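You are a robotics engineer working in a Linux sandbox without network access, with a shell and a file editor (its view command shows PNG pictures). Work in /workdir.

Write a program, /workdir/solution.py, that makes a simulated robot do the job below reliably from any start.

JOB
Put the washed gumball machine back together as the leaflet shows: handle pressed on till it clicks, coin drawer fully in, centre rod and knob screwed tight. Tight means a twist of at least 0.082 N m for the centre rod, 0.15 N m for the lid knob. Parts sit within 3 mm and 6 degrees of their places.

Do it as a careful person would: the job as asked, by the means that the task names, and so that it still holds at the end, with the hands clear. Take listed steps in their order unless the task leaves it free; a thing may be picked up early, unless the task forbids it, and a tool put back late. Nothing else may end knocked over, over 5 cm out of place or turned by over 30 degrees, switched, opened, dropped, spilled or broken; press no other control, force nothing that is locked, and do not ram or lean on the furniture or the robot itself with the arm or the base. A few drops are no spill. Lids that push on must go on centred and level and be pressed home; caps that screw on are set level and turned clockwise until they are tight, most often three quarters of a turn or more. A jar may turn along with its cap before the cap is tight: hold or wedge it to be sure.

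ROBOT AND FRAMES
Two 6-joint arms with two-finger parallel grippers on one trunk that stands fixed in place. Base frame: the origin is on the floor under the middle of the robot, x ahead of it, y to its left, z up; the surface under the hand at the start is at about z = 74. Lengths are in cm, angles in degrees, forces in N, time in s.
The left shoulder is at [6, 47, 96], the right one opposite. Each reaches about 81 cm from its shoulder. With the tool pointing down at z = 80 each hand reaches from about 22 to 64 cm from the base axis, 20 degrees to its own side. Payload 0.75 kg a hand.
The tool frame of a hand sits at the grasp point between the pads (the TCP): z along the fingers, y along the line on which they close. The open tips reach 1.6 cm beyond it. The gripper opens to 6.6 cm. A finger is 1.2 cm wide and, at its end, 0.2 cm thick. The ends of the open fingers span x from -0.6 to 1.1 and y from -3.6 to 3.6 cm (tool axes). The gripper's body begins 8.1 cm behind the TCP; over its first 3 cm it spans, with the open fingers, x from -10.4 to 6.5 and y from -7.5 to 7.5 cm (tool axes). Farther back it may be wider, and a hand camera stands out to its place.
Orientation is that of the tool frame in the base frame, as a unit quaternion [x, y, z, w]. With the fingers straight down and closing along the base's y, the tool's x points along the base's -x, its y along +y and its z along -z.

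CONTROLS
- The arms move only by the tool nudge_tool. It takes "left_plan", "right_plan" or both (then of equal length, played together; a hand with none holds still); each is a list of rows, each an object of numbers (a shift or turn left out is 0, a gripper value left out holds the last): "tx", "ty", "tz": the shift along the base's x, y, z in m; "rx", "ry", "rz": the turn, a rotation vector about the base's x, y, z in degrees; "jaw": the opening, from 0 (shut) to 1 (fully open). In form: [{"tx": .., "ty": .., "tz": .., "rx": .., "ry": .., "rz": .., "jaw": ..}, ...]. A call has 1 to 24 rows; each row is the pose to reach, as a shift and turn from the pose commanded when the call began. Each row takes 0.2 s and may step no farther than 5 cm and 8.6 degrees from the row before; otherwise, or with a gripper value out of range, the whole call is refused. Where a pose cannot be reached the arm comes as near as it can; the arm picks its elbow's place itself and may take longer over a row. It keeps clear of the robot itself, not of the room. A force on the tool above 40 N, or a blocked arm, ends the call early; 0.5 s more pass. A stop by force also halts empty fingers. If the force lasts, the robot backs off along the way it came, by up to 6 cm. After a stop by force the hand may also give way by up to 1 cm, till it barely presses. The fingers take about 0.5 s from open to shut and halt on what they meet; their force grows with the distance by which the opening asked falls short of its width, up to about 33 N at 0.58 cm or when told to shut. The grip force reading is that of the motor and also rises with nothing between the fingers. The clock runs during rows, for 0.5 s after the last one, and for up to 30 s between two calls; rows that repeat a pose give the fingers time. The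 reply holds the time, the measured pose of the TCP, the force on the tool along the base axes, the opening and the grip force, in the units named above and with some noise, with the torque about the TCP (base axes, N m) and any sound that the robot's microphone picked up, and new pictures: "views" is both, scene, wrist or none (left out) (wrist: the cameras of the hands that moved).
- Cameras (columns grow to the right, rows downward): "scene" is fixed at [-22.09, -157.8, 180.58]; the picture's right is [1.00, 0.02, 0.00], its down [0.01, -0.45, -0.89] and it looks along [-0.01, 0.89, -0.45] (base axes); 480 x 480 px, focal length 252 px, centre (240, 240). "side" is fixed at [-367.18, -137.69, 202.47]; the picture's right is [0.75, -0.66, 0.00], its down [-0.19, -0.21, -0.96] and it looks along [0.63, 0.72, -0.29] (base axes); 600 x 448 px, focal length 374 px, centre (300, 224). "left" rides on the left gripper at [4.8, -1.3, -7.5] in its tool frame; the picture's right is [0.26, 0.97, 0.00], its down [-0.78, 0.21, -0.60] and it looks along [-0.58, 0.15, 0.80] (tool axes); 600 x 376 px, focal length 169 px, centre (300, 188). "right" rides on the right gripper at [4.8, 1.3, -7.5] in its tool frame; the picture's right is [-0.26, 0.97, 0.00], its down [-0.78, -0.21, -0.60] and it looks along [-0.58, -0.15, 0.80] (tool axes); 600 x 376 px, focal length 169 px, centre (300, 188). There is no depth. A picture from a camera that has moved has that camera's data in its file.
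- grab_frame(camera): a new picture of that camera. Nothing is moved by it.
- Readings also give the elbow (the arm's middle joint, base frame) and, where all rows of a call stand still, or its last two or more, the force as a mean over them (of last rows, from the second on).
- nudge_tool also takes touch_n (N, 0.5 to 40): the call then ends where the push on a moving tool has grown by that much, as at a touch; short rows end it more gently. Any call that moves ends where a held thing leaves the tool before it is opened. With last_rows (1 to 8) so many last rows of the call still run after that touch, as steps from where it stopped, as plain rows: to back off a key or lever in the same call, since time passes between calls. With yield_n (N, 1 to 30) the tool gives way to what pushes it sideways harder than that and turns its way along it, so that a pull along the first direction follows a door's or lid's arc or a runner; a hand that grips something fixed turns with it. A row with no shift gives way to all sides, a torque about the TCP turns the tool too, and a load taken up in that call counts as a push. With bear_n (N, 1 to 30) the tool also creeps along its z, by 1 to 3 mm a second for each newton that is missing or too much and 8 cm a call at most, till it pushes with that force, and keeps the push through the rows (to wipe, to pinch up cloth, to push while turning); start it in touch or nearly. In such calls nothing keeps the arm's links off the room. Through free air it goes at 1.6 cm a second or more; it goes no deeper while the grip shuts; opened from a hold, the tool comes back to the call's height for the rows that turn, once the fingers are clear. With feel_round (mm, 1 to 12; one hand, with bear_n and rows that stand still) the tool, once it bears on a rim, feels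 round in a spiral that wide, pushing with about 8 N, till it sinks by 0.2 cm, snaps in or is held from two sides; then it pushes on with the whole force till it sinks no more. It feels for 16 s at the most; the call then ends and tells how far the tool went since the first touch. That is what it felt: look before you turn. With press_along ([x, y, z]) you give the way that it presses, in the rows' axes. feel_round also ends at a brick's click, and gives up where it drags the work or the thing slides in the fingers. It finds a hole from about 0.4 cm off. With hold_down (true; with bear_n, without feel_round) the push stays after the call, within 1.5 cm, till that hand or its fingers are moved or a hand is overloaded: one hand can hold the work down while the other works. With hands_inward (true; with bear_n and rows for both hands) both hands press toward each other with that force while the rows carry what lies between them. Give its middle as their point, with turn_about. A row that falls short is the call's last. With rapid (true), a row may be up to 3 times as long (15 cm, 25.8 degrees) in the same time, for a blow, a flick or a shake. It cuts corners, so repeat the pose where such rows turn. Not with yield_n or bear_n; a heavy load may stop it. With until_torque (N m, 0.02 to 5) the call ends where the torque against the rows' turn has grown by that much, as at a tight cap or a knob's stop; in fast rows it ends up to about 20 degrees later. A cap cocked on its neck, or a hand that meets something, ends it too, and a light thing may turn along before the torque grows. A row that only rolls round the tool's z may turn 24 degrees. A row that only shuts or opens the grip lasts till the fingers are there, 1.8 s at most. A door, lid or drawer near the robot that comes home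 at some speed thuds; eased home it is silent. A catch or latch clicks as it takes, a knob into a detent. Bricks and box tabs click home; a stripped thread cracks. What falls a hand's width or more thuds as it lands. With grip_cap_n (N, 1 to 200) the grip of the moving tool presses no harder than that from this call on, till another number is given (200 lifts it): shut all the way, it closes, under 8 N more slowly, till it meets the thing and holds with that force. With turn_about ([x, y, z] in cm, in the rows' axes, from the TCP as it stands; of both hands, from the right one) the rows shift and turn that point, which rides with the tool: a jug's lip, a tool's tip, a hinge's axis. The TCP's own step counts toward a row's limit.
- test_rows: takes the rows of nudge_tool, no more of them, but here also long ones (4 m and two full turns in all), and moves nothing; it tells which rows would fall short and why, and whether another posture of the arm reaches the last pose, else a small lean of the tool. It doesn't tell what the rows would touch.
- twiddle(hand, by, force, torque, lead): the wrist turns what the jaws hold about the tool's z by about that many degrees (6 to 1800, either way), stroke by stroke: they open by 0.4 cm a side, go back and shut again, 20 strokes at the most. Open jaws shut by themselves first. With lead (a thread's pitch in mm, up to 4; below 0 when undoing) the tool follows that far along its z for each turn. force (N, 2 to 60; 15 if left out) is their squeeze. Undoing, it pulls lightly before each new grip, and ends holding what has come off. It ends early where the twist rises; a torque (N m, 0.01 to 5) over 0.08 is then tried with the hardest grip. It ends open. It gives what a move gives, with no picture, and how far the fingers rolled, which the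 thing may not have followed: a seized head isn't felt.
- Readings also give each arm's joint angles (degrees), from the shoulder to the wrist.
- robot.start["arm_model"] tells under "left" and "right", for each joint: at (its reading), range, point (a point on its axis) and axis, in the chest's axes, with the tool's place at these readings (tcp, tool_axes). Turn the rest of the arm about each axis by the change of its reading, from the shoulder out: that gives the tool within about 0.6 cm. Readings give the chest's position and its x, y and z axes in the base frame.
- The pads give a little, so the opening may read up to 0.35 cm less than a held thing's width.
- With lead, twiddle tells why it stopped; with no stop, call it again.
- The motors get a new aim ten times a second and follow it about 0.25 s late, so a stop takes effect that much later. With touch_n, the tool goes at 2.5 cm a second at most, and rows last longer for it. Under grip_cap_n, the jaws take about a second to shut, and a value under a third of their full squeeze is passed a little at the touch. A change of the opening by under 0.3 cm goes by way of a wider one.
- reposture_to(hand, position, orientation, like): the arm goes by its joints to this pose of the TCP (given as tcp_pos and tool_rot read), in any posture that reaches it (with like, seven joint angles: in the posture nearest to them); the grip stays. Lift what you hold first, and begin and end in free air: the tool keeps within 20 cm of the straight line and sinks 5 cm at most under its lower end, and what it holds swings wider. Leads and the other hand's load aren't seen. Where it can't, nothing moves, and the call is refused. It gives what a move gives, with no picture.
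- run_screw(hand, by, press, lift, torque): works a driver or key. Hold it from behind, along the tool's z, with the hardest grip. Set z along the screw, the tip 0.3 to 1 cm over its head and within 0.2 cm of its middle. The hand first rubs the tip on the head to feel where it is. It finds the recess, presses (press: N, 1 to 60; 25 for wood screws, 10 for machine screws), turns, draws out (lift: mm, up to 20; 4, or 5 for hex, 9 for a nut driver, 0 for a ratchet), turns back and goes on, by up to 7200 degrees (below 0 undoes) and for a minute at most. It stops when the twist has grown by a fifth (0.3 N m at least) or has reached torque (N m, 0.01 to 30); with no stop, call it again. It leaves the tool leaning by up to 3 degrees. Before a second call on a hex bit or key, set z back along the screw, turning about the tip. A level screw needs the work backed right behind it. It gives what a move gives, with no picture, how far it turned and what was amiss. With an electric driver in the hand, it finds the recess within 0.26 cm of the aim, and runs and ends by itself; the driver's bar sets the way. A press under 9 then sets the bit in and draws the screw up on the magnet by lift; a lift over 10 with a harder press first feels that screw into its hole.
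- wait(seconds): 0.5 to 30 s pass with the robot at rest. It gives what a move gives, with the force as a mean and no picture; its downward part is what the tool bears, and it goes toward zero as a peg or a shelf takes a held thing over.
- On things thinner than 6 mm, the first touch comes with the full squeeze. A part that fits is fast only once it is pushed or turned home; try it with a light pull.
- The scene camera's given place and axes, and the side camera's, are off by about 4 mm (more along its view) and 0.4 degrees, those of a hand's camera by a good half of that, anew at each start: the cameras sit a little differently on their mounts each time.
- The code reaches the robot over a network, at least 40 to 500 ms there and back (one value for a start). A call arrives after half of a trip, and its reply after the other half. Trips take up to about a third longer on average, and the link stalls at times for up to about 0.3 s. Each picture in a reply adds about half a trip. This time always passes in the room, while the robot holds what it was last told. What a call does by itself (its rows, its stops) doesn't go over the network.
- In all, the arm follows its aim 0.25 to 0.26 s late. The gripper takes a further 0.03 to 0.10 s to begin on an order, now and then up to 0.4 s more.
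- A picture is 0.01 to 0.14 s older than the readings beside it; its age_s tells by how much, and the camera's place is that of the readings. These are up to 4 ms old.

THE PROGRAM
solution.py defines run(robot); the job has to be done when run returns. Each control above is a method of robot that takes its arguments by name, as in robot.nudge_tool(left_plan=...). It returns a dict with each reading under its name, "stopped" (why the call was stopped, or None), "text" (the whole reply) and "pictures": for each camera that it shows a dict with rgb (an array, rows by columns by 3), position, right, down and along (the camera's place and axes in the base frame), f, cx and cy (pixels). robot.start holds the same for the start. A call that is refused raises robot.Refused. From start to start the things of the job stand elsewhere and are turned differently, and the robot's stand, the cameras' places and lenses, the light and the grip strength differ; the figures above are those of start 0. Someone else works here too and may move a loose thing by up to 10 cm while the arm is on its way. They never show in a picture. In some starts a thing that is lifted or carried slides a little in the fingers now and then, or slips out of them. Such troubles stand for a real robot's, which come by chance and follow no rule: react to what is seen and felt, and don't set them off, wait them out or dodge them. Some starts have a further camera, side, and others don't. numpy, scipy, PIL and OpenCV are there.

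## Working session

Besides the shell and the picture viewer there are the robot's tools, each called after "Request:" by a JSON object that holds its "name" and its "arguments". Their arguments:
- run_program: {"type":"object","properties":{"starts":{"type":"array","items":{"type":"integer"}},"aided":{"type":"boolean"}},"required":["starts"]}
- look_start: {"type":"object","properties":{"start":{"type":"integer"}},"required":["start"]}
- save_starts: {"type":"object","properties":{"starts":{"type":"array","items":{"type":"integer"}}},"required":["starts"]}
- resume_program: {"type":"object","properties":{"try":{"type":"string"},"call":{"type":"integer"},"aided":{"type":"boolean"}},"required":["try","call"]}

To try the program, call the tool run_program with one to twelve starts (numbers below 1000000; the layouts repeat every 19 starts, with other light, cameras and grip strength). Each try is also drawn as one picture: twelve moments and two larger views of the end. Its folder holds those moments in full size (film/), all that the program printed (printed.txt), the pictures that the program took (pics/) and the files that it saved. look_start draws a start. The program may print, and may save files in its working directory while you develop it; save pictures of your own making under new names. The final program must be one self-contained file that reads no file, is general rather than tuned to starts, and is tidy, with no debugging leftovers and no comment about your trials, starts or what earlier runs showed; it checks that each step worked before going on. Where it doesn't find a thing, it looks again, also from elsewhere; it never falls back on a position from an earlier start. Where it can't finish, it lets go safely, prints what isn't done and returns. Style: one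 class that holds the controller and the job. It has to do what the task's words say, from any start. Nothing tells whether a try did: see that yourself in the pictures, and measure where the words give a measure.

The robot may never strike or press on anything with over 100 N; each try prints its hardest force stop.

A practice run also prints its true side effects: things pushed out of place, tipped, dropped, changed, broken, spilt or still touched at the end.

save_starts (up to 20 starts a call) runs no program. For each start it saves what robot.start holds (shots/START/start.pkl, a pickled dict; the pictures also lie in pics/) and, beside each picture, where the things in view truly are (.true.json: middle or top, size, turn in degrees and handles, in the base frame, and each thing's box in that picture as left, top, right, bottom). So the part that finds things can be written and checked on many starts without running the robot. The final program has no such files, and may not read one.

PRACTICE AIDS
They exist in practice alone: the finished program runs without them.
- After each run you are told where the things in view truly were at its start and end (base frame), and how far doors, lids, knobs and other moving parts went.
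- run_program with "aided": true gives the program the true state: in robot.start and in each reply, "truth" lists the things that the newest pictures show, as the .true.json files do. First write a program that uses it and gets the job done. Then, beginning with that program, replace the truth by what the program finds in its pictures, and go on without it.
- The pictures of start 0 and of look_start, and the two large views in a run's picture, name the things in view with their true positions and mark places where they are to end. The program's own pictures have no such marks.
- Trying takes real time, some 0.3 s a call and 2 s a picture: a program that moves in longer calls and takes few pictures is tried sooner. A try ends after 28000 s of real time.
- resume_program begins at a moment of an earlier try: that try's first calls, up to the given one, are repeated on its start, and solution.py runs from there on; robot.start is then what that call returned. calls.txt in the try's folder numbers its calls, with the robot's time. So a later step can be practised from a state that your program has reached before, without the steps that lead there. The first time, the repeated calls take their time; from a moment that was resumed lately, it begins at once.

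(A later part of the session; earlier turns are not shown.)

```bash
cd /workdir; cat src/e_vision.py src/f_holds.py
```

```text
# ---------------------------------------------------------------- pictures

def finger_shape(gap):
    """Edges of the fingers, by which a camera finds how it sits on its hand."""
    def at(s, x, z, out=0.0):
        return x, s * (gap / 2 + 0.005 + 0.097 * (1.56 - z) + out), z
    return join(*[shape for s in (1, -1) for shape in (
        lines([at(s, -2.072, -4), at(s, -0.086, 1.56), at(s, 0.829, 1.56)], -s * Y),
        lines([at(s, 0.829, 1.56, 0.407), at(s, 1.591, -2, 1.446)], X),
        lines([at(s, -1.074, -4), at(s, 0.286, -0.197)], -s * Y),
        lines([at(s, 1.034, -4), at(s, 0.697, -2.289)], -s * Y))])


FINGER_HULLS = (
    [(-0.09, 0, 1.56), (0.83, 0, 1.56), (0.83, 0.42, 1.56), (-2.1, 0.55, -4), (1.93, 0.55, -4), (1.6, 1.82, -2), (1.6, 2.3, -4)],
    [(x, y, z) for x, z in ((1.7, -3.5), (2.45, -4.2), (2.9, -5), (3.05, -5.7), (2.9, -6.4), (-1, -4)) for y in (0.6, 2.25)],
    [(x, y, z) for x, z in ((-2.1, -3.9), (2.6, -6.3), (1.5, -8), (-2.6, -7.5)) for y in (0.5, 2.3)])


def given_pose(picture):
    return pose(picture['position'], Rotation.from_matrix(np.c_[picture['right'], picture['down'], picture['along']]).as_matrix())


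def pixels(view, points):
    return points[..., :2] / np.maximum(points[..., 2:], 0.2) * view.focal + view.centre


def rays(view, uv):
    return np.concatenate([(uv - view.centre) / view.focal, np.ones(np.shape(uv)[:-1] + (1,))], -1)


def round_kernel(radius):
    return cv2.getStructuringElement(cv2.MORPH_ELLIPSE, (2 * radius + 1,) * 2)


def finger_mask(view, mount, gap):
    mask = np.zeros(view.image.shape[:2], np.uint8)
    for s, hull in product((1, -1), FINGER_HULLS):
        uv = pixels(view, carry(inverse(mount), (np.array(hull) + Y * gap / 2) * (1, s, 1)))
        cv2.fillConvexPoly(mask, cv2.convexHull(np.round(uv).astype(np.int32)), 1)
    mask[-28:] = 1
    mask = cv2.erode(cv2.dilate(mask, round_kernel(8)), round_kernel(5))
    return cv2.copyMakeBorder(mask[2:-2, 2:-2], 2, 2, 2, 2, cv2.BORDER_CONSTANT, value=1)


def look_up(image, uv, kind=cv2.INTER_LINEAR):
    """The image's values at any array of pixel places."""
    flat = uv.reshape(-1, uv.shape[-2], 2).astype(np.float32)
    out = cv2.remap(image, flat, None, kind, borderMode=cv2.BORDER_REPLICATE)
    return out.reshape(uv.shape[:-1] + image.shape[2:])


def crowding(uv, normal, length):
    """How many model edges run through the picture at each edge point; together they count as one."""
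    pairs = cKDTree(uv).query_pairs(7, output_type='ndarray')
    i, j = np.r_[pairs, pairs[:, ::-1]].T
    apart, reach = uv[i] - uv[j], np.clip(length[j], 1, 7)
    share = np.maximum(1 - np.abs(dot(apart, normal[j, ::-1] * (-1, 1))) / reach, 0) * np.minimum(length[j], 1)
    share *= np.exp(-0.5 * (dot(apart, normal[j]) / 1.2) ** 2) * dot(normal[i], normal[j]) ** 2
    return np.maximum(np.minimum(length, 1) + np.bincount(i, share, len(uv)), 1)


def edges_in(view, model, seen, blockers=NO_FACES):
    """The model's edge points that show when it has pose seen in the camera's frame."""
    p, t, out, facing = outline(model, inverse(seen)[:3, 3])
    points = carry(seen, p)
    uv = pixels(view, points)
    show = np.flatnonzero(facing & (points[:, 2] > 1) & (look_up(view.mask, uv, cv2.INTER_NEAREST) == 0))
    faces = np.concatenate([carry(seen, model['faces']), blockers])
    show = show[~hidden(points[show], faces, 0.06 + 2.2 * np.maximum(model['rounding'][show], 0))]
    p, points, uv = p[show], points[show], uv[show]
    along = (pixels(view, points + 0.01 * t[show] @ seen[:3, :3].T) - uv) / 0.01
    normal = unit(along)[:, ::-1] * (-1, 1)
    pull = (np.c_[normal, -dot(normal, points[:, :2]) / points[:, 2]] * view.focal / points[:, 2:]) @ seen[:3, :3]
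    sign = np.where(dot(pull, out[show]) < 0, -1, 1)[:, None]
    length = norm(along) * model['spacing'][show]
    return SimpleNamespace(uv=uv, normal=normal * sign, slope=np.c_[pull, np.radians(np.cross(p, pull))] * sign,
                           weight=np.minimum(length / 4, 1) / crowding(uv, normal, length), contrast=model['contrast'],
                           share=len(show) / max(facing.sum(), 1))


def contrast_across(view, edges, offsets, width):
    """How fast the colour changes along each edge point's normal."""
    line = edges.uv[:, None] + offsets[:, None] * edges.normal[:, None]
    along = edges.normal[:, None, ::-1] * (-1, 1)
    colours = np.mean([look_up(view.image, line + k * along, cv2.INTER_CUBIC) for k in np.linspace(-width, width, 4)], 0)
    change = norm(np.gradient(colours, offsets, axis=1)) / 1.73 / edges.contrast
    return change * (look_up(view.mask, line, cv2.INTER_NEAREST) == 0)


def nearest_edges(view, edges, reach):
    """For each edge point, how far along its normal the picture has an edge, and how clear that is."""
    offsets = np.arange(-reach - 3, reach + 3.01, 0.5)
    change = contrast_across(view, edges, offsets, 1.5)
    peak = (change >= cv2.dilate(change, np.ones((1, 3)))) & (change > 0.45 * cv2.dilate(change, np.ones((1, 9))))
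    peak &= np.abs(offsets) <= reach + 0.5
    best = (peak * change / (change + 2) * np.exp(-0.5 * (offsets / (0.6 * reach)) ** 2)).argmax(1).clip(1, len(offsets) - 2)
    a, b, c = (change[np.arange(len(best)), best + k] for k in (-1, 0, 1))
    found = peak[np.arange(len(best)), best] & (a > 0) & (c > 0)
    return offsets[best] + found * 0.25 * (a - c) / np.minimum(a - 2 * b + c, -1e-6), found * b ** 2 / (b ** 2 + 1)


def rough_fit(view, model, seen, doubt, blockers):
    """Searches the whole range of doubt (a covariance) for the poses whose edges lie best on the picture's."""
    edges = edges_in(view, model, seen, blockers)
    if len(edges.uv) < 12:
        return [seen]
    values, vectors = np.linalg.eigh(doubt)
    root = vectors * np.sqrt(np.maximum(values, 0))
    keep = np.linspace(0, len(edges.uv) - 1, min(len(edges.uv), 220)).astype(int)
    slope, weight = (edges.slope @ root)[keep], edges.weight[keep] / edges.weight[keep].sum()
    scatter = np.percentile(norm(slope), 80)
    if scatter < 1:
        return [seen]
    reach = int(np.clip(3.5 * scatter, 6, 70))
    change = contrast_across(view, edges, np.arange(-reach, reach + 1.), 2.5)[keep]
    change = change ** 2 / (change ** 2 + 4)
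    change -= 0.7 * cv2.blur(change, (13, 1))
    random = np.random.default_rng(0)
    tries = random.normal(size=(5000, 6)) * 1.2
    for blur in [b for b in (6, 4, 2.7, 1.8) if b < scatter / 2.5] + [1.2, 0.8, 0.6]:
        soft = cv2.GaussianBlur(cv2.dilate(change, np.ones((1, 2 * int(blur) + 1))), (0, 0), sigmaX=blur, sigmaY=0.01)
        soft[:, [0, -1]] = 0
        at = np.clip(np.rint(tries @ slope.T).astype(int) + reach, 0, 2 * reach)
        best = tries[np.argsort(0.004 * dot(tries, tries) - soft[np.arange(len(keep)), at] @ weight)[:80]]
        nearby = np.linalg.cholesky(np.linalg.inv((slope.T * weight) @ slope / (0.45 * blur) ** 2 + 8 * np.eye(6)))
        tries = np.r_[best, np.repeat(best, 25, 0) + random.normal(size=(2000, 6)) @ nearby.T]
    rivals = [b for b in best if np.sqrt(((slope @ (b - best[0])) ** 2) @ weight) > 2]
    return [moved(seen, root @ b) for b in [best[0]] + rivals[:1]]


def judged(view, model, seen, blockers, penalty=0):
    """How well a pose agrees with the picture. Worth is the share of its edges that fit, less a penalty; evidence is
    their amount beyond chance, by which poses are compared."""
    edges = edges_in(view, model, seen, blockers)
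    weight, worth = edges.weight.sum(), -1
    if weight > 5:
        miss, clear = nearest_edges(view, edges, 1.5)
        worth = (clear * np.exp(-0.5 * (miss / 0.7) ** 2)) @ edges.weight / weight - penalty
    return SimpleNamespace(seen=seen, worth=worth, weight=weight, evidence=(worth - 0.3) * max(weight, 5), share=edges.share,
                           knowledge=np.zeros((6, 6)))


def convincing(found):
    return found.worth > 0.33 + 0.6 / np.sqrt(found.weight + 1)


def fine_fit(view, model, seen, expected, doubt, blockers):
    """Pulls the pose onto the nearest edges; also gives what the picture tells of it (knowledge)."""
    prior, knowledge = np.linalg.inv(doubt + spread(0.002, 0.01)), np.zeros((6, 6))
    for reach in (5, 3.5, 2.5, 2, 1.5):
        edges = edges_in(view, model, seen, blockers)
        if edges.weight.sum() < 5:
            break
        miss, clear = nearest_edges(view, edges, reach)
        weight = edges.weight * clear / (1 + (miss / (0.35 * reach)) ** 2)
        weight *= 1 / 0.35 ** 2 / np.sqrt(1 + edges.weight.sum() / 20)
        knowledge = (edges.slope.T * weight) @ edges.slope
        seen = moved(seen, np.linalg.solve(knowledge + prior, edges.slope.T @ (weight * miss) + prior @ step_between(seen, expected)))
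    away = step_between(expected, seen)
    found = judged(view, model, seen, blockers, 0.004 * away @ prior @ away)
    found.knowledge = knowledge
    return found


def fit(view, model, expected, doubt, blockers=NO_FACES):
    """The model's pose in the camera's frame, given where it is expected and the doubt of that."""
    starts = rough_fit(view, model, expected, doubt, blockers)
    if np.abs(step_between(expected, starts[0]) / np.repeat([0.3, 2], 3)).max() > 1:
        starts += rough_fit(view, model, starts[0], doubt * 0.1, blockers)[:1]
    if starts[0] is not expected:
        starts.append(expected)
    return max((fine_fit(view, model, s, expected, doubt, blockers) for s in starts), key=lambda found: found.evidence)


def clearness(view, camera, places):
    """How well a camera with this pose would show each place: from 0 (hidden, far or at a slant) to 1."""
    points = carry(inverse(camera), places)
    free = (look_up(view.mask, pixels(view, points), cv2.INTER_NEAREST) == 0) & (points[..., 2] > 5)
    return free * np.clip((58 - norm(points)) / 28, 0, 1) * (camera[..., 2:3, 3] - TABLE) / norm(points)


# ---------------------------------------------------------------- the table from above
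# Maps have one value for each cell of the table. A tint is a colour's brightness, redness and blueness beside the table's.

CELL = 0.5
CELLS = np.stack(np.meshgrid(np.arange(10, 92, CELL), np.arange(-76, 76, CELL), [TABLE], indexing='ij'), -1)[:, :, 0]


def look(tint, tolerance, height, radius, hole=0.0):
    """How a part looks from above: a disc of this tint at this height."""
    return SimpleNamespace(tint=np.array(tint), tolerance=np.array(tolerance), height=height, radius=radius, hole=hole)


RED, BLACK, CHROME = ((-0.85, 0.95, 0.05), (0.9, 0.5, 0.15)), ((-1.6, 0, 0), (0.7, 0.15, 0.15)), ((-0.7, 0, 0), (0.45, 0.1, 0.1))
LOOKS = dict(body=look(*RED, 6, 6.5), lid=look(*RED, 1, 4.5), baffle=look((-0.75, -0.6, -0.5), (0.6, 0.3, 0.25), 0.3, 4.6),
             ring=look(*BLACK, 1, 5.6, 4), wheel=look((0.17, 0.012, -0.04), (0.15, 0.04, 0.022), 1, 4.6),
             rest=look((-0.55, 0.2, -0.33), (0.4, 0.08, 0.1), 0.7, 3.2), drawer=look(*BLACK, 1.5, 3),
             globe=look((-0.1, -0.045, -0.012), (0.3, 0.025, 0.03), 4.5, 6), knob=look((-0.6, 0.25, -0.9), (0.8, 0.25, 0.45), 1, 1.3),
             handle=look((-1.3, 0, 0), (0.65, 0.15, 0.15), 1.6, 1.3), plate=look((-0.5, 0.15, -0.8), (0.8, 0.25, 0.6), 1.6, 1.2),
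             chute=look(*CHROME, 1.2, 2.2))


def tints(view, camera):
    """The picture's tints; the table's own colour is taken from where the table shows, and its brightness locally."""
    colours = np.log(view.image + 8)
    tint = np.dstack([colours.mean(2), colours[..., 0] - colours[..., 1], colours[..., 2] - colours[..., 1]])
    middle = CELLS[(np.abs(CELLS[..., 0] - 52) < 20) & (np.abs(CELLS[..., 1] - 5) < 52)][::3]
    samples = look_up(tint, pixels(view, carry(inverse(camera), middle)))[clearness(view, camera, middle) > 0]
    if len(samples) < 50:
        return np.full_like(tint, 9)
    typical = samples[::len(samples) // 50 or 1]
    alike = (np.abs(samples - typical[:, None]) < (0.3, 0.02, 0.02)).all(-1)
    tint -= np.median(samples[alike[alike.sum(1).argmax()]], 0)
    table = ((np.abs(tint) < (0.45, 0.025, 0.025)).all(-1) & (view.mask == 0)).astype(np.float32)
    tint[..., 0] -= cv2.blur(tint[..., 0] * table, (91, 91)) / (cv2.blur(table, (91, 91)) + 0.02)
    return tint


def disc_mean(values, radius, hole=0.0):
    offsets = norm(np.stack(np.meshgrid(*[np.arange(-24, 25) * CELL] * 2), -1))
    kernel = np.clip((radius - offsets) / CELL + 0.5, 0, 1) * (offsets >= hole)
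    return cv2.filter2D(values, -1, kernel / kernel.sum())


def silhouette(view, model, seen):
    mask = np.zeros(view.mask.shape, np.uint8)
    points = carry(seen, outline(model, inverse(seen)[:3, 3])[0])
    if points[:, 2].min() > 2:
        cv2.fillConvexPoly(mask, cv2.convexHull(np.round(pixels(view, points)).astype(np.int32)), 1)
    return cv2.dilate(mask, round_kernel(3))


# ---------------------------------------------------------------- how the parts are held and put in

ROUND, FLATS = np.arange(0, 360, 20), np.arange(30, 390, 60)
CENTRED = np.array([0.08, 0, 0.8])  # a pinch on the wrist's axis, for what is screwed
LEANS = np.array([-58, -50, -40, -25, -10, 0, 10, 20, 30, 40, 47])
UPRIGHT, SKEWS = LEANS[2:], (0, -22, 22)


def grasps(contact, width, azimuths, leans=LEANS, about=(0,), skews=(0,), best=5, spare=1.8, final=True, pinch=PINCH):
    """Grasps in a part's frame. The fingertips meet at contact and close along y turned by the azimuth; the hand
    leans away from its camera's side; about repeats all that round the part's axis. The hand may approach skewed,
    and then turns the part as it shuts. Only final grasps can fit the part."""
    about, azimuth, lean, skew = grid(about, azimuths, leans, skews)
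    fields = dict(tool=(4, 4), approach=(4, 4), pinch=3, cost=(), width=(), opening=(), about=(), lean=(), final=())
    found = np.recarray(len(lean), [(name, bool if name == 'final' else float, shape) for name, shape in fields.items()])
    found.tool, found.approach = (spin(Z, about) @ pose(contact) @ spin(Z, azimuth + k * skew) @ spin(Y, 180 + lean) @ pose(-pinch)
                                  for k in (0, 1))
    found.cost = np.minimum(((lean - best) / 25) ** 2, np.abs(lean - best) / 15) + np.abs(skew) / 6
    found.width, found.opening = width, np.minimum(width + spare + 0.6 * (skew != 0), OPEN)
    found.final, found.pinch, found.about, found.lean = final, pinch, about, lean
    return found


def knob_grasps(height, width):
    return [grasps((0, 0, height), width, ROUND, UPRIGHT), grasps((0, 0, height), width, ROUND, LEANS[:2], final=False)]


GRASPS = {name: np.concatenate(families).view(np.recarray) for name, families in dict(
    body=[grasps((0, 5.15, 7.2), 0.7, [0, 180], np.r_[UPRIGHT, 54, 60], about=[0, 90, 180, 270], spare=2.3)],
    drawer=[grasps((3.2, 0, 1.45), 1.12, [0], [25, 30, 35, 40, 45], best=38),
            grasps((0.5, 0, 1.4), 3.96, [0, 180], skews=SKEWS, final=False),
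            grasps((-3.9, 0, 1.6), 0.3, [90, 270], LEANS[2:], final=False)],
    chute=[grasps((0, -0.1, 1.4), 3.1, [270], [25, 30, 35, 40, 45], best=35),
           grasps((0, -0.2, 1.5), 3.1, [270], LEANS[5:], skews=SKEWS, final=False),
           grasps((0, -0.2, 1.5), 3.1, [90], LEANS[:6], skews=SKEWS, final=False),
           grasps((0, 1.31, 1.9), 5, [90, 270], spare=1.6, final=False),
           grasps((0, 1.31, 3), 0.38, [0, 180], skews=SKEWS, final=False)],
    plate=[grasps((0, 1.66, 1.25), 3, [90], [30, 35, 40, 45], best=42),
           grasps((0, 1.66, 1.25), 3, [90, 270], skews=SKEWS, final=False),
           grasps((0, 1.66, 1.3), 1.33, [0, 180], spare=1.3, final=False)],
    handle=[grasps((0, 0, 1.75), 3.8, [90], [25, 30, 35, 40, 45], about=[0, 180], best=36),
            grasps((0, 0, 1.75), 3.8, [90, 270], final=False),
            grasps((0, 0, 1.85), 1.08, [0, 180], skews=(0, -25, 25, -45, 45), final=False)],
    wheel=knob_grasps(1.75, 2.78), baffle=knob_grasps(1.1, 2.26), lid=knob_grasps(1.95, 2.64),
    rod=[grasps((0, 0, 10), 1.21, FLATS, [0], best=0, pinch=CENTRED),
         grasps((0, 0, 10), 1.21, FLATS, [30, 40, 47, 54, 62], skews=(0, -18, 18), best=-25)],
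    ring=[grasps((0, 4.85, 1.2), 1.3, [0, 180], UPRIGHT, about=ROUND, spare=1.6)],
    globe=[grasps((0, 3.85, 9.75), 0.3, [0, 180], np.r_[UPRIGHT, 54], about=ROUND, spare=2.2)],
    knob=[grasps((0, 0, 1.05), 2.56, ROUND, [0], pinch=CENTRED), grasps((0, 0, 0.9), 2.56, ROUND, final=False)]).items()}


def stage(out, aside=(0, 0, 0), tilt=(0, 0, 0), within=(0.05, 0.05, 0.05)):
    """A pose on the way in: how far the nose is before the entry, its offset and tilt, and its tolerance (body's axes)."""
    return SimpleNamespace(out=out, aside=np.array(aside), tilt=np.array(tilt), within=np.array(within))


def entry(way, gates, play, clear=0, nose=(0, 0, 0), stages=None, guide='body', spare=1.2):
    """From its seat a part comes out along way (body's frame); it passes narrow places at the gates and is free beyond
    them and clear. Its nose (own frame) goes in first, with about this play, by these stages. Guide is the part that
    it has to be lined up with, and spare how far the fingers may open on it."""
    stages = stages or [stage(0.17, within=0.05 + 0.07 * np.abs(way)), stage(-0.45)]
    return SimpleNamespace(way=way, gates=gates, play=np.array(play), clear=max([clear] + gates), nose=nose, stages=stages,
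                           guide=guide, spare=spare)


DOWN_THE_FACE = [stage(0.75, (0, -0.25, 0), within=(0.2, 0.15, 0.3)), stage(0.25, (0, -0.25, 0), within=(0.15, 0.15, 0.12)),
                 stage(0.2, (0, 0.1, 0), within=(0.04, 0.17, 0.12)), stage(-0.4, (0, 0.1, 0))]
CORNER_FIRST = [stage(0.2, (0, -0.2, -0.22), (0, -9, 4.5), (0.15, 0.1, 0.1)), stage(-0.2, (0, -0.2, -0.22), (0, -9, 4.5), (0.1, 0.2, 0.2)),
                stage(-0.2, (0, 0.25, 0.3), (0, -9, 4.5), (0.15, 0.25, 0.3)), stage(-0.85, (0, 0.25, 0.3), (0, -7, 3))]
EDGE_FIRST = [stage(0.25, (0, -0.55, 0), (-5, 0, 0), (0.1, 0.15, 0.15)), stage(-0.3, (0, -0.55, 0), (-5, 0, 0), (0.15, 0.2, 0.15)),
              stage(-0.35, (0, 0.4, 0), (-5, 0, 0), (0.2, 0.35, 0.2)), stage(-0.9, (0, 0.3, 0))]
LEVEL = (0.11, 0.11, 0)
ENTRIES = dict(
    drawer=entry(X, [5.71], (0, 0.1, 0.1), nose=(-4.05, 1.98, 2.19), stages=CORNER_FIRST),
    chute=entry(Z, [8], (0.12, 0, 0), nose=(0, 1.5, 0), stages=DOWN_THE_FACE),
    plate=entry(Z, [4.6], (0.12, 0, 0), nose=(0, -2.4, 0), stages=DOWN_THE_FACE, spare=0.4),
    handle=entry(-Y, [0.9], (0.08, 0, 0.08), stages=[stage(0.4, within=(0.05, 0.15, 0.05)), stage(-0.6)], guide='plate'),
    wheel=entry(Z, [2.8, 2], LEVEL), baffle=entry(Z, [0.8], LEVEL), rod=entry(Z, [2.1], LEVEL),
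    ring=entry(Z, [0.4], LEVEL, 13.4), globe=entry(Z, [0.9], (0.2, 0.2, 0), 12.7, (0, 4.8, 0), EDGE_FIRST),
    lid=entry(Z, [2, 0.7], LEVEL, 3, guide='rod'), knob=entry(Z, [], LEVEL, 0.7, guide='rod'))
THREADS = dict(rod=SimpleNamespace(start=0.6, tight=0.082), knob=SimpleNamespace(start=0.7, tight=0.15))  # cm, N m
HANGING = ('ring', 'globe')  # held by their wall, so that they sag in the fingers


def symmetries(name):
    """The turns of the body's frame that leave the part's seat as it is."""
    seat = PARTS[name].seat
    return seat @ spin(Z, np.arange(0, 360, 20 if name == 'rod' else PARTS[name].period or 20)) @ inverse(seat)
```

```bash
cd /workdir; cat src/g_core.py
```

```text
# ---------------------------------------------------------------- the controller and the job

ARM_DOUBT = np.r_[1.5, 1.5, 1.5, 3, 3, 3, 0, 0.05, 0.3, 0.5, 0.5, 0, 0.04, 0.04, 0.06, 0.2, 0.2, 0.2] + 1e-4
READING_NOISE = spread(0.04, 0.15)
# Doubts of a held part's pose: as just gripped, at rest, after sliding and after swivelling in the pinch.
GRIPPED, STILL = spread(0.08, 0.04, 0.08, 0.8, 1.5, 0.8), spread(0.06, 0.01, 0.06, 0.1, 1.2, 0.1)
SLID, SWUNG = spread(0.3, 0.02, 0.3, 0.4, 2.5, 0.4), spread(0.08, 0.02, 0.08, 0.3, 3.5, 0.3)
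SIDE_PARTS = ('drawer', 'chute', 'plate', 'handle')
STAGES = (['drawer'], ['chute', 'plate', 'handle'], ['wheel', 'baffle', 'rod', 'ring', 'globe', 'lid', 'knob'])
SWEEP = 9  # how far the machine reaches from its axis
PARKED = np.array([5, -35, 105, 0, 90, 0.])


class Assembler:
    """Finds the parts, calibrates the arms on them, and assembles the machine. A step that fails raises RuntimeError."""

    def __init__(self, robot):
        self.robot = robot
        self.random = np.random.default_rng(1)
        self.arms = {side: SimpleNamespace(side=side, errors=slice(18 * k, 18 * k + 18), held=None, job=None, friction=np.c_[np.zeros(6), PLAY],
                                           friction_doubt=np.diag([0.25, 0.1]) * PLAY[:, None, None] ** 2)
                     for k, side in enumerate(SIDES)}
        self.clicks = 0
        self.take_readings(robot.start)
        self.guess = np.r_[np.zeros(36), TABLE]
        self.guess_doubt = np.r_[ARM_DOUBT, ARM_DOUBT, 0.3]
        self.estimate, self.covariance = self.guess.copy(), np.diag(self.guess_doubt ** 2)
        self.sightings, self.spots, self.fitted, self.ignored, self.lost = [], {}, [], [], set()
        self.machine, self.setbacks, self.homes = PARTS['body'].model, [], {}
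        self.views, self.backdrop, self.unknown = [], shift(70, 0, TABLE) @ spin(Y, 25), [solid((20, 120), 100, (0, TABLE + 15))]
        for arm in self.arms.values():
            arm.aim, arm.aim_known = arm.read, False
            self.find_mount(arm, robot.start['pictures'][arm.side])

    # ------------------------------------------------------------ readings and plain moves

    def take_readings(self, reply):
        self.reply = reply
        self.clicks += any(word in reply['text'].partition('heard:')[2].split('\n')[0] for word in ('snap', 'click'))
        for side, arm in self.arms.items():
            arm.read, arm.gap = read_angles(side, reply), reply[side + '_finger_gap']

    def angles(self, arm, read=None):
        return true_angles(arm.side, self.estimate[arm.errors], arm.read if read is None else read)

    def readings_for(self, arm, q):
        return q - (self.angles(arm, q) - q)

    def tool(self, arm):
        return tool_at(arm.side, self.angles(arm))

    def other(self, arm):
        return next(a for a in self.arms.values() if a is not arm)

    def command(self, control, arm, **arguments):
        """Calls a control that moves the arm by itself, after which its aim is known only roughly."""
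        self.take_readings(getattr(self.robot, control)(**arguments))
        arm.aim, arm.aim_known = arm.read, False
        if arm.held and ('left the tool' in (self.reply['stopped'] or '') or arm.gap < arm.held_gap - 0.8):
            name, arm.held = arm.held, None
            self.new_spot(name, self.tool(arm) @ arm.hold)
            self.lose(name, 'slipped out of the fingers')

    def lose(self, name, why):
        """Ends the step; the part has to be found again."""
        self.lost.add(name)
        raise RuntimeError('the %s %s' % (PARTS[name].title, why))

    def send(self, arm, aims, gap=None, turn_limit=8.3, **options):
        """Rows that aim the joints at these readings. Tells whether they ran to their end."""
        corners = np.r_[[arm.aim], aims]
        poses = tool_at(arm.side, corners)
        steps = step_between(poses[:-1], poses[1:])
        turns = np.maximum(norm(steps[:, 3:]), np.abs(np.diff(corners, axis=0)).max(1))
        pieces = np.maximum(norm(steps[:, :3]) / 4.8, turns / turn_limit).astype(int) + 1
        aims = np.concatenate([np.linspace(a, b, n + 1)[1:] for a, b, n in zip(corners, aims, pieces)])
        for rows in np.array_split(aims, -(-len(aims) // 24)):
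            origin, poses = tool_at(arm.side, arm.aim), tool_at(arm.side, rows)
            steps = np.c_[(poses[:, :3, 3] - origin[:3, 3]) / 100, rotvec(poses @ inverse(origin))]
            plan = [dict(zip(('tx', 'ty', 'tz', 'rx', 'ry', 'rz'), step.tolist())) for step in steps]
            if gap is not None:
                plan[0]['jaw'], gap = float(np.clip(gap / OPEN, 0, 1)), None
            known = arm.aim_known
            self.command('nudge_tool', arm, **{arm.side + '_plan': plan}, **options)
            if self.reply['stopped']:
                return False
            arm.aim, arm.aim_known = rows[-1], known
        return True

    def slack(self, arm, q):
        """By how much the joints' aim must differ from their readings for the arm to bear only itself."""
        return arm.friction[:, 0] + DROOP * gravity_loads(arm.side, q)

    def follow(self, arm, path, gap=None, free=True, force=(0, 0, 0)):
        """Moves through rows of joint angles, each aim leading by the friction that the joint has to overcome."""
        if not arm.aim_known:
            self.reposture(arm, self.angles(arm))
        readings, way, ways = self.readings_for(arm, path), np.zeros(6), []
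        steps = np.diff(np.r_[[arm.read], readings], axis=0)
        for step, ahead in zip(steps, np.cumsum(steps[::-1], 0)[::-1]):
            way = np.where(np.abs(step) + np.abs(ahead) > 0.03, np.sign(step), way)
            ways.append(way)
        play = arm.friction[:, 1] + DRAG * np.abs(gravity_loads(arm.side, readings))
        push = lead_for(arm.side, readings[-1], force)
        aims = readings + self.slack(arm, readings) + np.array(ways) * play
        rest = readings[-1] + self.slack(arm, readings[-1]) + push
        aims = np.r_[aims, aims[-1] + np.outer([0.33, 0.67, 1], push)] if push.any() else aims
        done = self.send(arm, np.r_[aims, aims[-1:], aims[-1:], [rest]], gap)
        if done and free:
            self.learn_friction(arm, way, readings[-1] - arm.read, np.abs(steps).sum(0))
        return done

    def learn_friction(self, arm, way, shortfall, distance):
        """Kalman step for the middle and half width of each joint's dead band."""
        doubt = arm.friction_doubt + np.diag([1, 0.3]) * (PLAY ** 2 * (0.01 + 0.08 * min(distance.max() / 20, 1)))[:, None, None]
        slope = np.stack([np.abs(way), way], 1)
        cross = (doubt @ slope[..., None])[..., 0]
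        gain = cross / (dot(slope, cross) + 0.13 ** 2 + (0.1 * min(distance.max() / 10, 1)) ** 2)[:, None]
        arm.friction += gain * np.clip(shortfall, -0.6, 0.6)[:, None]
        arm.friction[:, 1] = np.clip(arm.friction[:, 1], 0.2 * PLAY, 2 * PLAY)
        arm.friction_doubt = doubt - gain[:, :, None] * cross[:, None]

    def paced(self, arm, corners, pace):
        """Rows along a line through joint space, at most pace cm apart, that start and end gently."""
        part = np.linspace(0, 1, 41)[1:, None]
        q = np.concatenate([corners[:1]] + [a + part * (b - a) for a, b in zip(corners, corners[1:])])
        tools = tool_at(arm.side, q)
        steps = step_between(tools[:-1], tools[1:])
        rows = np.max([norm(steps[:, :3]) / pace, norm(steps[:, 3:]) / min(2 * pace, 6.5),
                       np.abs(np.diff(q, axis=0)).max(1) / 8], 0)
        rows = np.r_[0, np.cumsum(rows + 1e-9)]
        count = int(np.ceil(rows[-1])) + 2 * (rows[-1] > 1.5)
        speed = np.minimum(np.minimum(np.arange(1, count + 1), np.arange(count, 0, -1)) / 3, 1)
        at = np.cumsum(speed) / speed.sum() * rows[-1]
        return np.stack([np.interp(at, rows, joint) for joint in q.T], 1)

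    def line(self, arm, start, end, q=None):
        """Joint angles along a straight line of the tool."""
        step = step_between(start, end)
        count = int(max(norm(step[:3]) / 2, norm(step[3:]) / 6)) + 2
        path = [self.angles(arm) if q is None else q]
        for tool in moved(start, np.linspace(0, 1, count)[:, None] * step):
            path.append(posture_near(arm.side, tool, path[-1]))
        return np.array(path[1:])

    def slide(self, arm, tool, pace=1.5, gap=None, free=True, force=(0, 0, 0)):
        """Moves the tool along a straight line, and then pushes with the force."""
        path = self.line(arm, self.tool(arm), tool)
        if leeway(path).min() < -9:
            raise RuntimeError('a short move lies out of reach')
        return self.follow(arm, self.paced(arm, path, pace), gap, free, force)

    def settle(self, arm, tool, point=PINCH, within=0.05, axes=np.eye(3), tries=7, free=True):
        """Corrects the tool's pose till a point of it (tool frame) lies within the given distances along the axes."""
        weights = np.eye(6) / 0.7
        weights[:3, :3] = tool[:3, :3].T @ axes / within
        for _ in range(tries):
            q = self.angles(arm)
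            miss = step_between(tool_at(arm.side, q + np.r_[np.zeros((1, 6)), np.eye(6)]) @ pose(point), tool @ pose(point)) @ weights
            if norm(miss[0, :3]) < 1 and norm(miss[0, 3:]) < 1.3:
                break
            slope, effort = (miss[0] - miss[1:]).T, np.diag([0.1, 0.3, 0.3, 0.3, 0.3, 0.3])
            for stiff in (1e4, 0):
                step = np.linalg.solve(slope.T @ slope + effort + np.diag([0, stiff, 0, 0, 0, 0]), slope.T @ miss[0])
                if norm((miss[0] - slope @ step)[3:]) < 0.9:
                    break
            step = np.where(np.abs(step) < 0.025, 0, step)
            self.follow(arm, self.paced(arm, np.array([q, q + step]), 0.5), free=free)

    def roll(self, arm, angle, turn_limit=23, **options):
        """Turns the hand clockwise about its own axis, by the last joint alone."""
        return self.send(arm, np.tile(arm.aim + (0, 0, 0, 0, 0, SIDES[arm.side] * angle), (3, 1)), None, turn_limit, **options)

    def grip(self, arm, gap, force=200):
        """Opens or shuts the fingers without moving the arm."""
        self.send(arm, np.tile(arm.aim, (3, 1)), gap, grip_cap_n=force)

    # ------------------------------------------------------------ calibration
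    # The unknowns are each arm's errors, the table's height and the spots (x, y, heading) where parts were seen.

    def new_spot(self, name, place, doubt=(2, 2, 30), lie=None):
        """From now on the part counts as lying about at this pose; earlier sightings stay with its old spot."""
        if lie is None:
            lie = self.spots[name].lie if name in self.spots else np.eye(4)
        flat = place @ inverse(lie)
        values = [flat[0, 3], flat[1, 3], heading(flat)]
        self.spots[name] = SimpleNamespace(at=len(self.estimate) + np.arange(3), lie=lie)
        self.guess, self.estimate = np.r_[self.guess, values], np.r_[self.estimate, values]
        self.guess_doubt = np.r_[self.guess_doubt, doubt]
        self.covariance = np.pad(self.covariance, (0, 3))
        self.covariance[-3:, -3:] = np.diag(np.square(doubt))

    def where(self, name):
        if name in self.fitted:
            return self.where('body') @ PARTS[name].seat
        x, y, angle = self.estimate[self.spots[name].at]
        return shift(x, y, self.estimate[36]) @ spin(Z, angle) @ self.spots[name].lie

    def camera(self, view):
        arm = self.arms[view.side]
        return moved(tool_at(arm.side, self.angles(arm, view.read)) @ arm.mount, self.estimate[arm.errors][12:])

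    def mount(self, arm):
        return moved(arm.mount, self.estimate[arm.errors][12:])

    def expected(self, arm, read, at, lie):
        """Poses of spots in the camera's frame, their slopes by the unknowns that matter, and those unknowns."""
        unknowns = np.c_[np.tile(np.r_[arm.errors, 36], (len(at), 1)), at]
        v = self.estimate[unknowns] + np.r_[np.zeros((1, 22)), np.eye(22)][:, None] * 0.01
        camera = moved(tool_at(arm.side, true_angles(arm.side, v, read)) @ arm.mount, v[..., 12:18])
        seen = inverse(camera) @ shift(v[..., 19], v[..., 20], v[..., 18]) @ spin(Z, v[..., 21]) @ lie
        return seen[0], np.moveaxis(step_between(seen[0], seen[1:]), 0, -1) / 0.01, unknowns

    def foresee(self, arm, read, name):
        """Where a part should show in the camera's frame at these readings, and the doubt of that."""
        spot = self.spots[name]
        seen, slope, unknowns = self.expected(arm, read, np.tile(spot.at, (len(read), 1)), spot.lie)
        return seen, slope @ self.covariance[np.ix_(unknowns[0], unknowns[0])] @ np.swapaxes(slope, 1, 2)

    def record(self, view, name, found):
        noise = seen_from(found.seen, READING_NOISE)
        knowledge = found.knowledge @ np.linalg.inv(np.eye(6) + noise @ found.knowledge)
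        self.sightings.append(SimpleNamespace(side=view.side, read=view.read, spot=self.spots[name], seen=found.seen,
                                              knowledge=(knowledge + knowledge.T) / 2))
        for _ in range(3):
            self.improve_estimate()

    def improve_estimate(self):
        """One robust Gauss-Newton step over all sightings."""
        normal = np.diag(self.guess_doubt ** -2.0)
        pull = normal @ (self.guess - self.estimate)
        for arm in self.arms.values():
            own = [s for s in self.sightings if s.side == arm.side]
            if not own:
                continue
            seen, slopes, unknowns = self.expected(arm, *(np.array(v) for v in zip(*[(s.read, s.spot.at, s.spot.lie) for s in own])))
            misses = step_between(seen, np.array([s.seen for s in own]))
            for s, slope, index, miss in zip(own, slopes, unknowns, misses):
                s.misfit = miss @ s.knowledge @ miss
                weight = s.knowledge / (1 + getattr(s, 'tried', 0) * s.misfit / 25)
                s.tried = 1
                normal[np.ix_(index, index)] += slope.T @ weight @ slope
                pull[index] += slope.T @ weight @ miss
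        self.covariance = np.linalg.inv(normal)
        self.estimate = self.estimate + self.covariance @ pull

    # ------------------------------------------------------------ looking

    def view_of(self, arm, picture):
        return SimpleNamespace(side=arm.side, read=arm.read, focal=picture['f'],
                               centre=np.array([picture['cx'], picture['cy']]) - 0.5,
                               image=cv2.GaussianBlur(picture['rgb'].astype(np.float32), (0, 0), 0.6),
                               mask=np.zeros(picture['rgb'].shape[:2], np.uint8))

    def find_mount(self, arm, picture):
        tool = inverse(given_pose(picture)) @ tool_at(arm.side, arm.read)
        arm.lens = self.view_of(arm, picture)
        found = fit(arm.lens, sampled(finger_shape(arm.gap), 0.15), tool, seen_from(tool, spread(0.25, 0.2)))
        arm.mount = inverse(found.seen if found.worth > 0.5 else tool)
        arm.lens.mask = finger_mask(arm.lens, arm.mount, 0)

    def picture(self, arm):
        view = self.view_of(arm, self.robot.grab_frame(camera=arm.side)['pictures'][arm.side])
        view.mask = finger_mask(view, self.mount(arm), arm.gap)
        return view

    def blockers(self, view, name):
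        """Triangles, in the camera's frame, of the other parts that may stand in front of this one."""
        arm, back = self.arms[view.side], inverse(self.camera(view))
        faces = [NO_FACES]
        if arm.held not in (None, name):
            faces.append(carry(inverse(self.mount(arm)) @ arm.hold, PARTS[arm.held].model['faces']))
        target = (inverse(self.mount(arm)) @ arm.hold if arm.held == name else back @ self.where(name))[:3, 3]
        for other in self.lying():
            seen = back @ self.where(other)
            if other != name and norm(np.cross(seen[:3, 3], unit(target))) < 14 and seen[2, 3] < target[2] + 12:
                faces.append(carry(seen, self.model_of(other)['faces']))
        return np.concatenate(faces)

    def model_of(self, name):
        return self.machine if name == 'body' else PARTS[name].model

    def lying(self):
        """The parts that lie on the table."""
        held = [arm.held for arm in self.arms.values()]
        return [name for name in self.spots if name not in held and name not in self.fitted]

    def measure(self, view, name):
        """Fits a part on the table in a picture. Gives its pose as this camera sees it, or None if it is not there."""
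        seen, doubt = (v[0] for v in self.foresee(self.arms[view.side], view.read[None], name))
        found = fit(view, self.model_of(name), seen, 2 * (doubt + seen_from(seen, READING_NOISE)), self.blockers(view, name))
        if not convincing(found):
            return None
        self.record(view, name, found)
        return self.camera(view) @ found.seen

    def fit_held(self, view, hold, doubt):
        """Fits the held part; doubt is the covariance of its pose about the fingertips, in the tool's axes."""
        arm = self.arms[view.side]
        found = fit(view, self.model_of(arm.held), inverse(self.mount(arm)) @ hold, seen_from(pose(-arm.grasp.pinch) @ hold, doubt),
                    self.blockers(view, arm.held))
        found.hold = self.mount(arm) @ found.seen
        return found

    def measure_held(self, view, doubt=None):
        """Checks how the part sits in the hand. Unless a doubt is given, it counts as moved only on clear evidence."""
        arm = self.arms[view.side]
        best = self.fit_held(view, arm.hold, spread(0, 0) if doubt is None else doubt)
        rivals = [(self.fit_held(view, arm.hold, STILL), 0.08)] if doubt is None else []

        def swivelled(axis, angles):
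            return pose(arm.grasp.pinch) @ spin(axis, np.outer(angles, (1, -1)).ravel()) @ pose(-arm.grasp.pinch) @ arm.hold

        if arm.held in HANGING:
            rivals += [(self.fit_held(view, hold, GRIPPED), 0.04) for hold in swivelled(X, [1, 3, 5.5, 8])]
        if best.worth < 0.75 * arm.clearness:
            rivals += [(self.fit_held(view, arm.hold, SLID), 0.13)]
            rivals += [(self.fit_held(view, hold, SWUNG), 0.16) for hold in swivelled(Y, [6, 13, 21, 30])]
        weight = max(best.weight, 5)
        best = max([(best, 0)] + rivals, key=lambda rival: rival[0].evidence - rival[1] * weight)[0]
        if best.worth > 0.3:
            arm.hold, arm.clearness = best.hold, max(best.worth, 0.5 * (arm.clearness + best.worth), 0.55)
        return best.worth > 0.3

    # ------------------------------------------------------------ keeping clear

    def obstacles(self, skip=(), close=None, body=None):
        """Poses and blocks of the table, the robot's stand, what stands behind the parts, and the parts.
        With close, the fingers' ends may come near the table and the parts so named; body puts the machine elsewhere."""
        blocks = [(shift(z=self.estimate[36]), solid(200, 200, (-50, 0)), close is not None and 'close'),
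                  (np.eye(4), solid((-30, 19), 67, (0, 84)), None), (self.backdrop, solid((0, 60), 100, 60), None)]
        blocks += [(pose(shoulder(side)), disc(8, -15, 6), 'base') for side in SIDES] + [(np.eye(4), block, None) for block in self.unknown]
        machine = ['body'] + self.fitted if body is not None else []
        return blocks + [(body @ PARTS[name].seat if name in machine else self.where(name), block, name in (close or ()) and 'close')
                         for name in self.lying() + self.fitted if name not in (*skip, *self.ignored) for block in PARTS[name].solids]

    def balls(self, arm, gap=None):
        """Balls that cover the hand and what it holds, in the tool's frame."""
        balls = hand_balls(arm.side, arm.gap if gap is None else gap)
        if arm.held:
            load = balls_of(PARTS[arm.held].solids)
            balls = np.r_[balls, np.c_[carry(arm.hold, load[:, :3]), load[:, 3]]]
        return balls

    def clearance(self, arm, q, balls, obstacles, alone=False):
        """For each posture, the middles of the arm's balls and how far each is from touching anything."""
        middles, radii = arm_balls(arm.side, q, balls)
        room = np.full(middles.shape[:-1], 30.0)
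        low, high = middles.reshape(-1, 3).min(0), middles.reshape(-1, 3).max(0)
        for place, block, kind in obstacles:
            middle = carry(place, block.middle)
            if norm(middle - np.clip(middle, low, high)) < norm(block.half) + 9:
                own = slice(6 * (kind == 'close'), len(balls) if kind == 'base' else None)
                room[..., own] = np.minimum(room[..., own], distance_to(block, carry(inverse(place), middles[..., own, :])))
        if not alone:
            other = self.other(arm)
            theirs, sizes = arm_balls(other.side, self.angles(other), self.balls(other))
            near = norm(theirs - np.clip(theirs, low, high)) < 16
            if near.any():
                room = np.minimum(room, (norm(middles[..., None, :] - theirs[near]) - sizes[near]).min(-1) - 1)
        return middles, room - radii

    def route(self, arm, goal, balls, care=1.0):
        """Corners of a free path through joint space, found in a road map whose roads are checked as needed."""
        start, obstacles = self.angles(arm), self.obstacles()
        ends, end_room = self.clearance(arm, np.array([start, goal]), balls, obstacles)
        margin = care * np.where(balls_are_fine(balls), 1.8, 2.5)
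        lean = angle_between(tool_at(arm.side, np.array([start, goal]))[:, :3, :3] @ arm.hold[:3, 2], Z).max() if arm.held else 0

        def free(q):
            middles, room = self.clearance(arm, q, balls, obstacles)
            needed = np.minimum(margin, (end_room - 0.15 / care + 0.15 * care * norm(middles[:, None] - ends)).min(1))
            upright = arm.held not in TOP_HEAVY or angle_between(tool_at(arm.side, q)[:, :3, :3] @ arm.hold[:3, 2], Z) < lean + 15
            return (room >= needed).all(1) & upright

        tools = tool_at(arm.side, np.array([start, goal]))
        nodes = [start, goal]
        for part, up, back in product((0, 0.33, 0.67, 1), (0, 3, 7, 12, 18, 26), (0, 7, 15)):
            q = start + part * (goal - start)
            tool = pose(tools[0, :3, 3] + part * (tools[1, :3, 3] - tools[0, :3, 3]), tool_at(arm.side, q)[:3, :3])
            if arm.held in TOP_HEAVY and lean < 20:
                top = tool[:3, :3] @ arm.hold[:3, 2]
                tool[:3, :3] = turn(np.degrees(np.cross(top, Z))) @ tool[:3, :3]
            tool[:3, 3] += up * Z + back * unit((shoulder(arm.side) - tool[:3, 3]) * (1, 1, 0))
            nodes.append(posture_near(arm.side, tool, q))
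        for end, back, up in product((0, 1), (2, 5, 9), (0, 3, 8)):
            nodes.append(posture_near(arm.side, shift(z=up) @ tools[end] @ shift(z=-back), nodes[end]))
        part = self.random.random((120, 1))
        nodes = np.r_[nodes, start + part * (goal - start) + self.random.normal((0, -15, 0, 0, 0, 0), (15, 15, 20, 25, 25, 30), (120, 6))]
        nodes = np.r_[nodes[:2], [q for q in nodes[2:] if leeway(q) > 1] or np.zeros((0, 6))]
        nodes = nodes[free(nodes) | (np.arange(len(nodes)) < 2)]
        roads = norm((nodes[:, None] - nodes) * (1, 1, 0.8, 0.4, 0.5, 0.3)) + 6 + 25 * (np.outer(nodes[:, 4], nodes[:, 4]) < 0)
        checked = set()
        for _ in range(400):
            way, before = [1], dijkstra(roads, indices=0, return_predecessors=True)[1]
            if before[1] < 0:
                break
            while way[-1]:
                way.append(before[way[-1]])
            for a, b in zip(way, way[1:]):
                if (a, b) not in checked:
                    count = int(roads[a, b] / 1.5) + 2
                    if not free(np.linspace(nodes[a], nodes[b], count)[1:-1]).all():
                        roads[a, b] = roads[b, a] = 0
                        break
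                    checked.add((a, b))
            else:
                return nodes[way[::-1]]
        if care > 0.4:
            return self.route(arm, goal, balls, care * 0.6)
        raise RuntimeError('no free way for the %s arm' % arm.side)

    def travel(self, arm, goal, gap=None):
        """Takes the arm to a posture by a free path."""
        for _ in range(3):
            corners = self.route(arm, goal, self.balls(arm, max(arm.gap, gap or 0)))
            flips = np.flatnonzero(corners[1:, 4] * corners[:-1, 4] < 0) + 1
            for k, leg in enumerate(np.split(corners, flips)):
                if k:
                    self.reposture(arm, leg[0])
                if len(leg) > 1 and not self.follow(arm, self.paced(arm, np.r_[[self.angles(arm)], leg[1:]], 2.5 if arm.held else 3.5), gap):
                    break
            if np.abs(self.angles(arm) - goal).max() < 8:
                return
        raise RuntimeError('the %s arm did not get where it was sent' % arm.side)

    def reposture(self, arm, q):
        """Goes by the joints, which passes the straight wrist and leaves the aim exactly known."""
        aim = self.readings_for(arm, q)
        aim += self.slack(arm, aim)
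        tool = tool_at(arm.side, aim)
        try:
            self.command('reposture_to', arm, hand=arm.side, position=tool[:3, 3].tolist(),
                         orientation=Rotation.from_matrix(tool[:3, :3]).as_quat().tolist(), like=np.insert(aim, 2, 0).tolist())
        except self.robot.Refused:
            raise RuntimeError('the %s arm cannot change its posture' % arm.side) from None
        if not self.reply['stopped']:
            arm.aim, arm.aim_known = aim, True

    def park(self, arm):
        if np.abs(self.angles(arm) - PARKED).max() > 8:
            self.travel(arm, PARKED)

    def effort(self, arm, q):
        """Cost of a posture: the way there, and lack of room for the joints."""
        return (0.02 * norm((q - self.angles(arm)) * (1, 1, 1, 0.6, 0.6, 0.5)) + 3 * np.exp(-np.maximum(leeway(q), 0) / 8)
                + 3 * (q[..., 4] < 0) + 0.00015 * q[..., 3] ** 2)

    def viewpoints(self, arm, target, distances, slopes, azimuths=np.arange(0, 360, 30), margin=2.0):
        """Postures from which the camera has the target in the free part of its picture, and their lines of sight."""
        distance, slope, azimuth, roll = grid(distances, slopes, azimuths, np.arange(0, 360, 30))
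        camera = pose(target) @ spin(Z, azimuth) @ spin(Y, 90 + np.array(slope)) @ spin(Z, roll) @ shift(z=-distance)
        tools = camera @ spin(X, -24) @ inverse(self.mount(arm))
        q = postures(arm.side, tools)[0]
        good = np.flatnonzero((leeway(q) > 4) & (tools[:, 2, 2] < -0.2))
        if len(good):
            good = good[self.clearance(arm, q[good], self.balls(arm), self.obstacles())[1].min(1) > margin]
        return q[good], camera[good, :3, 3]
```

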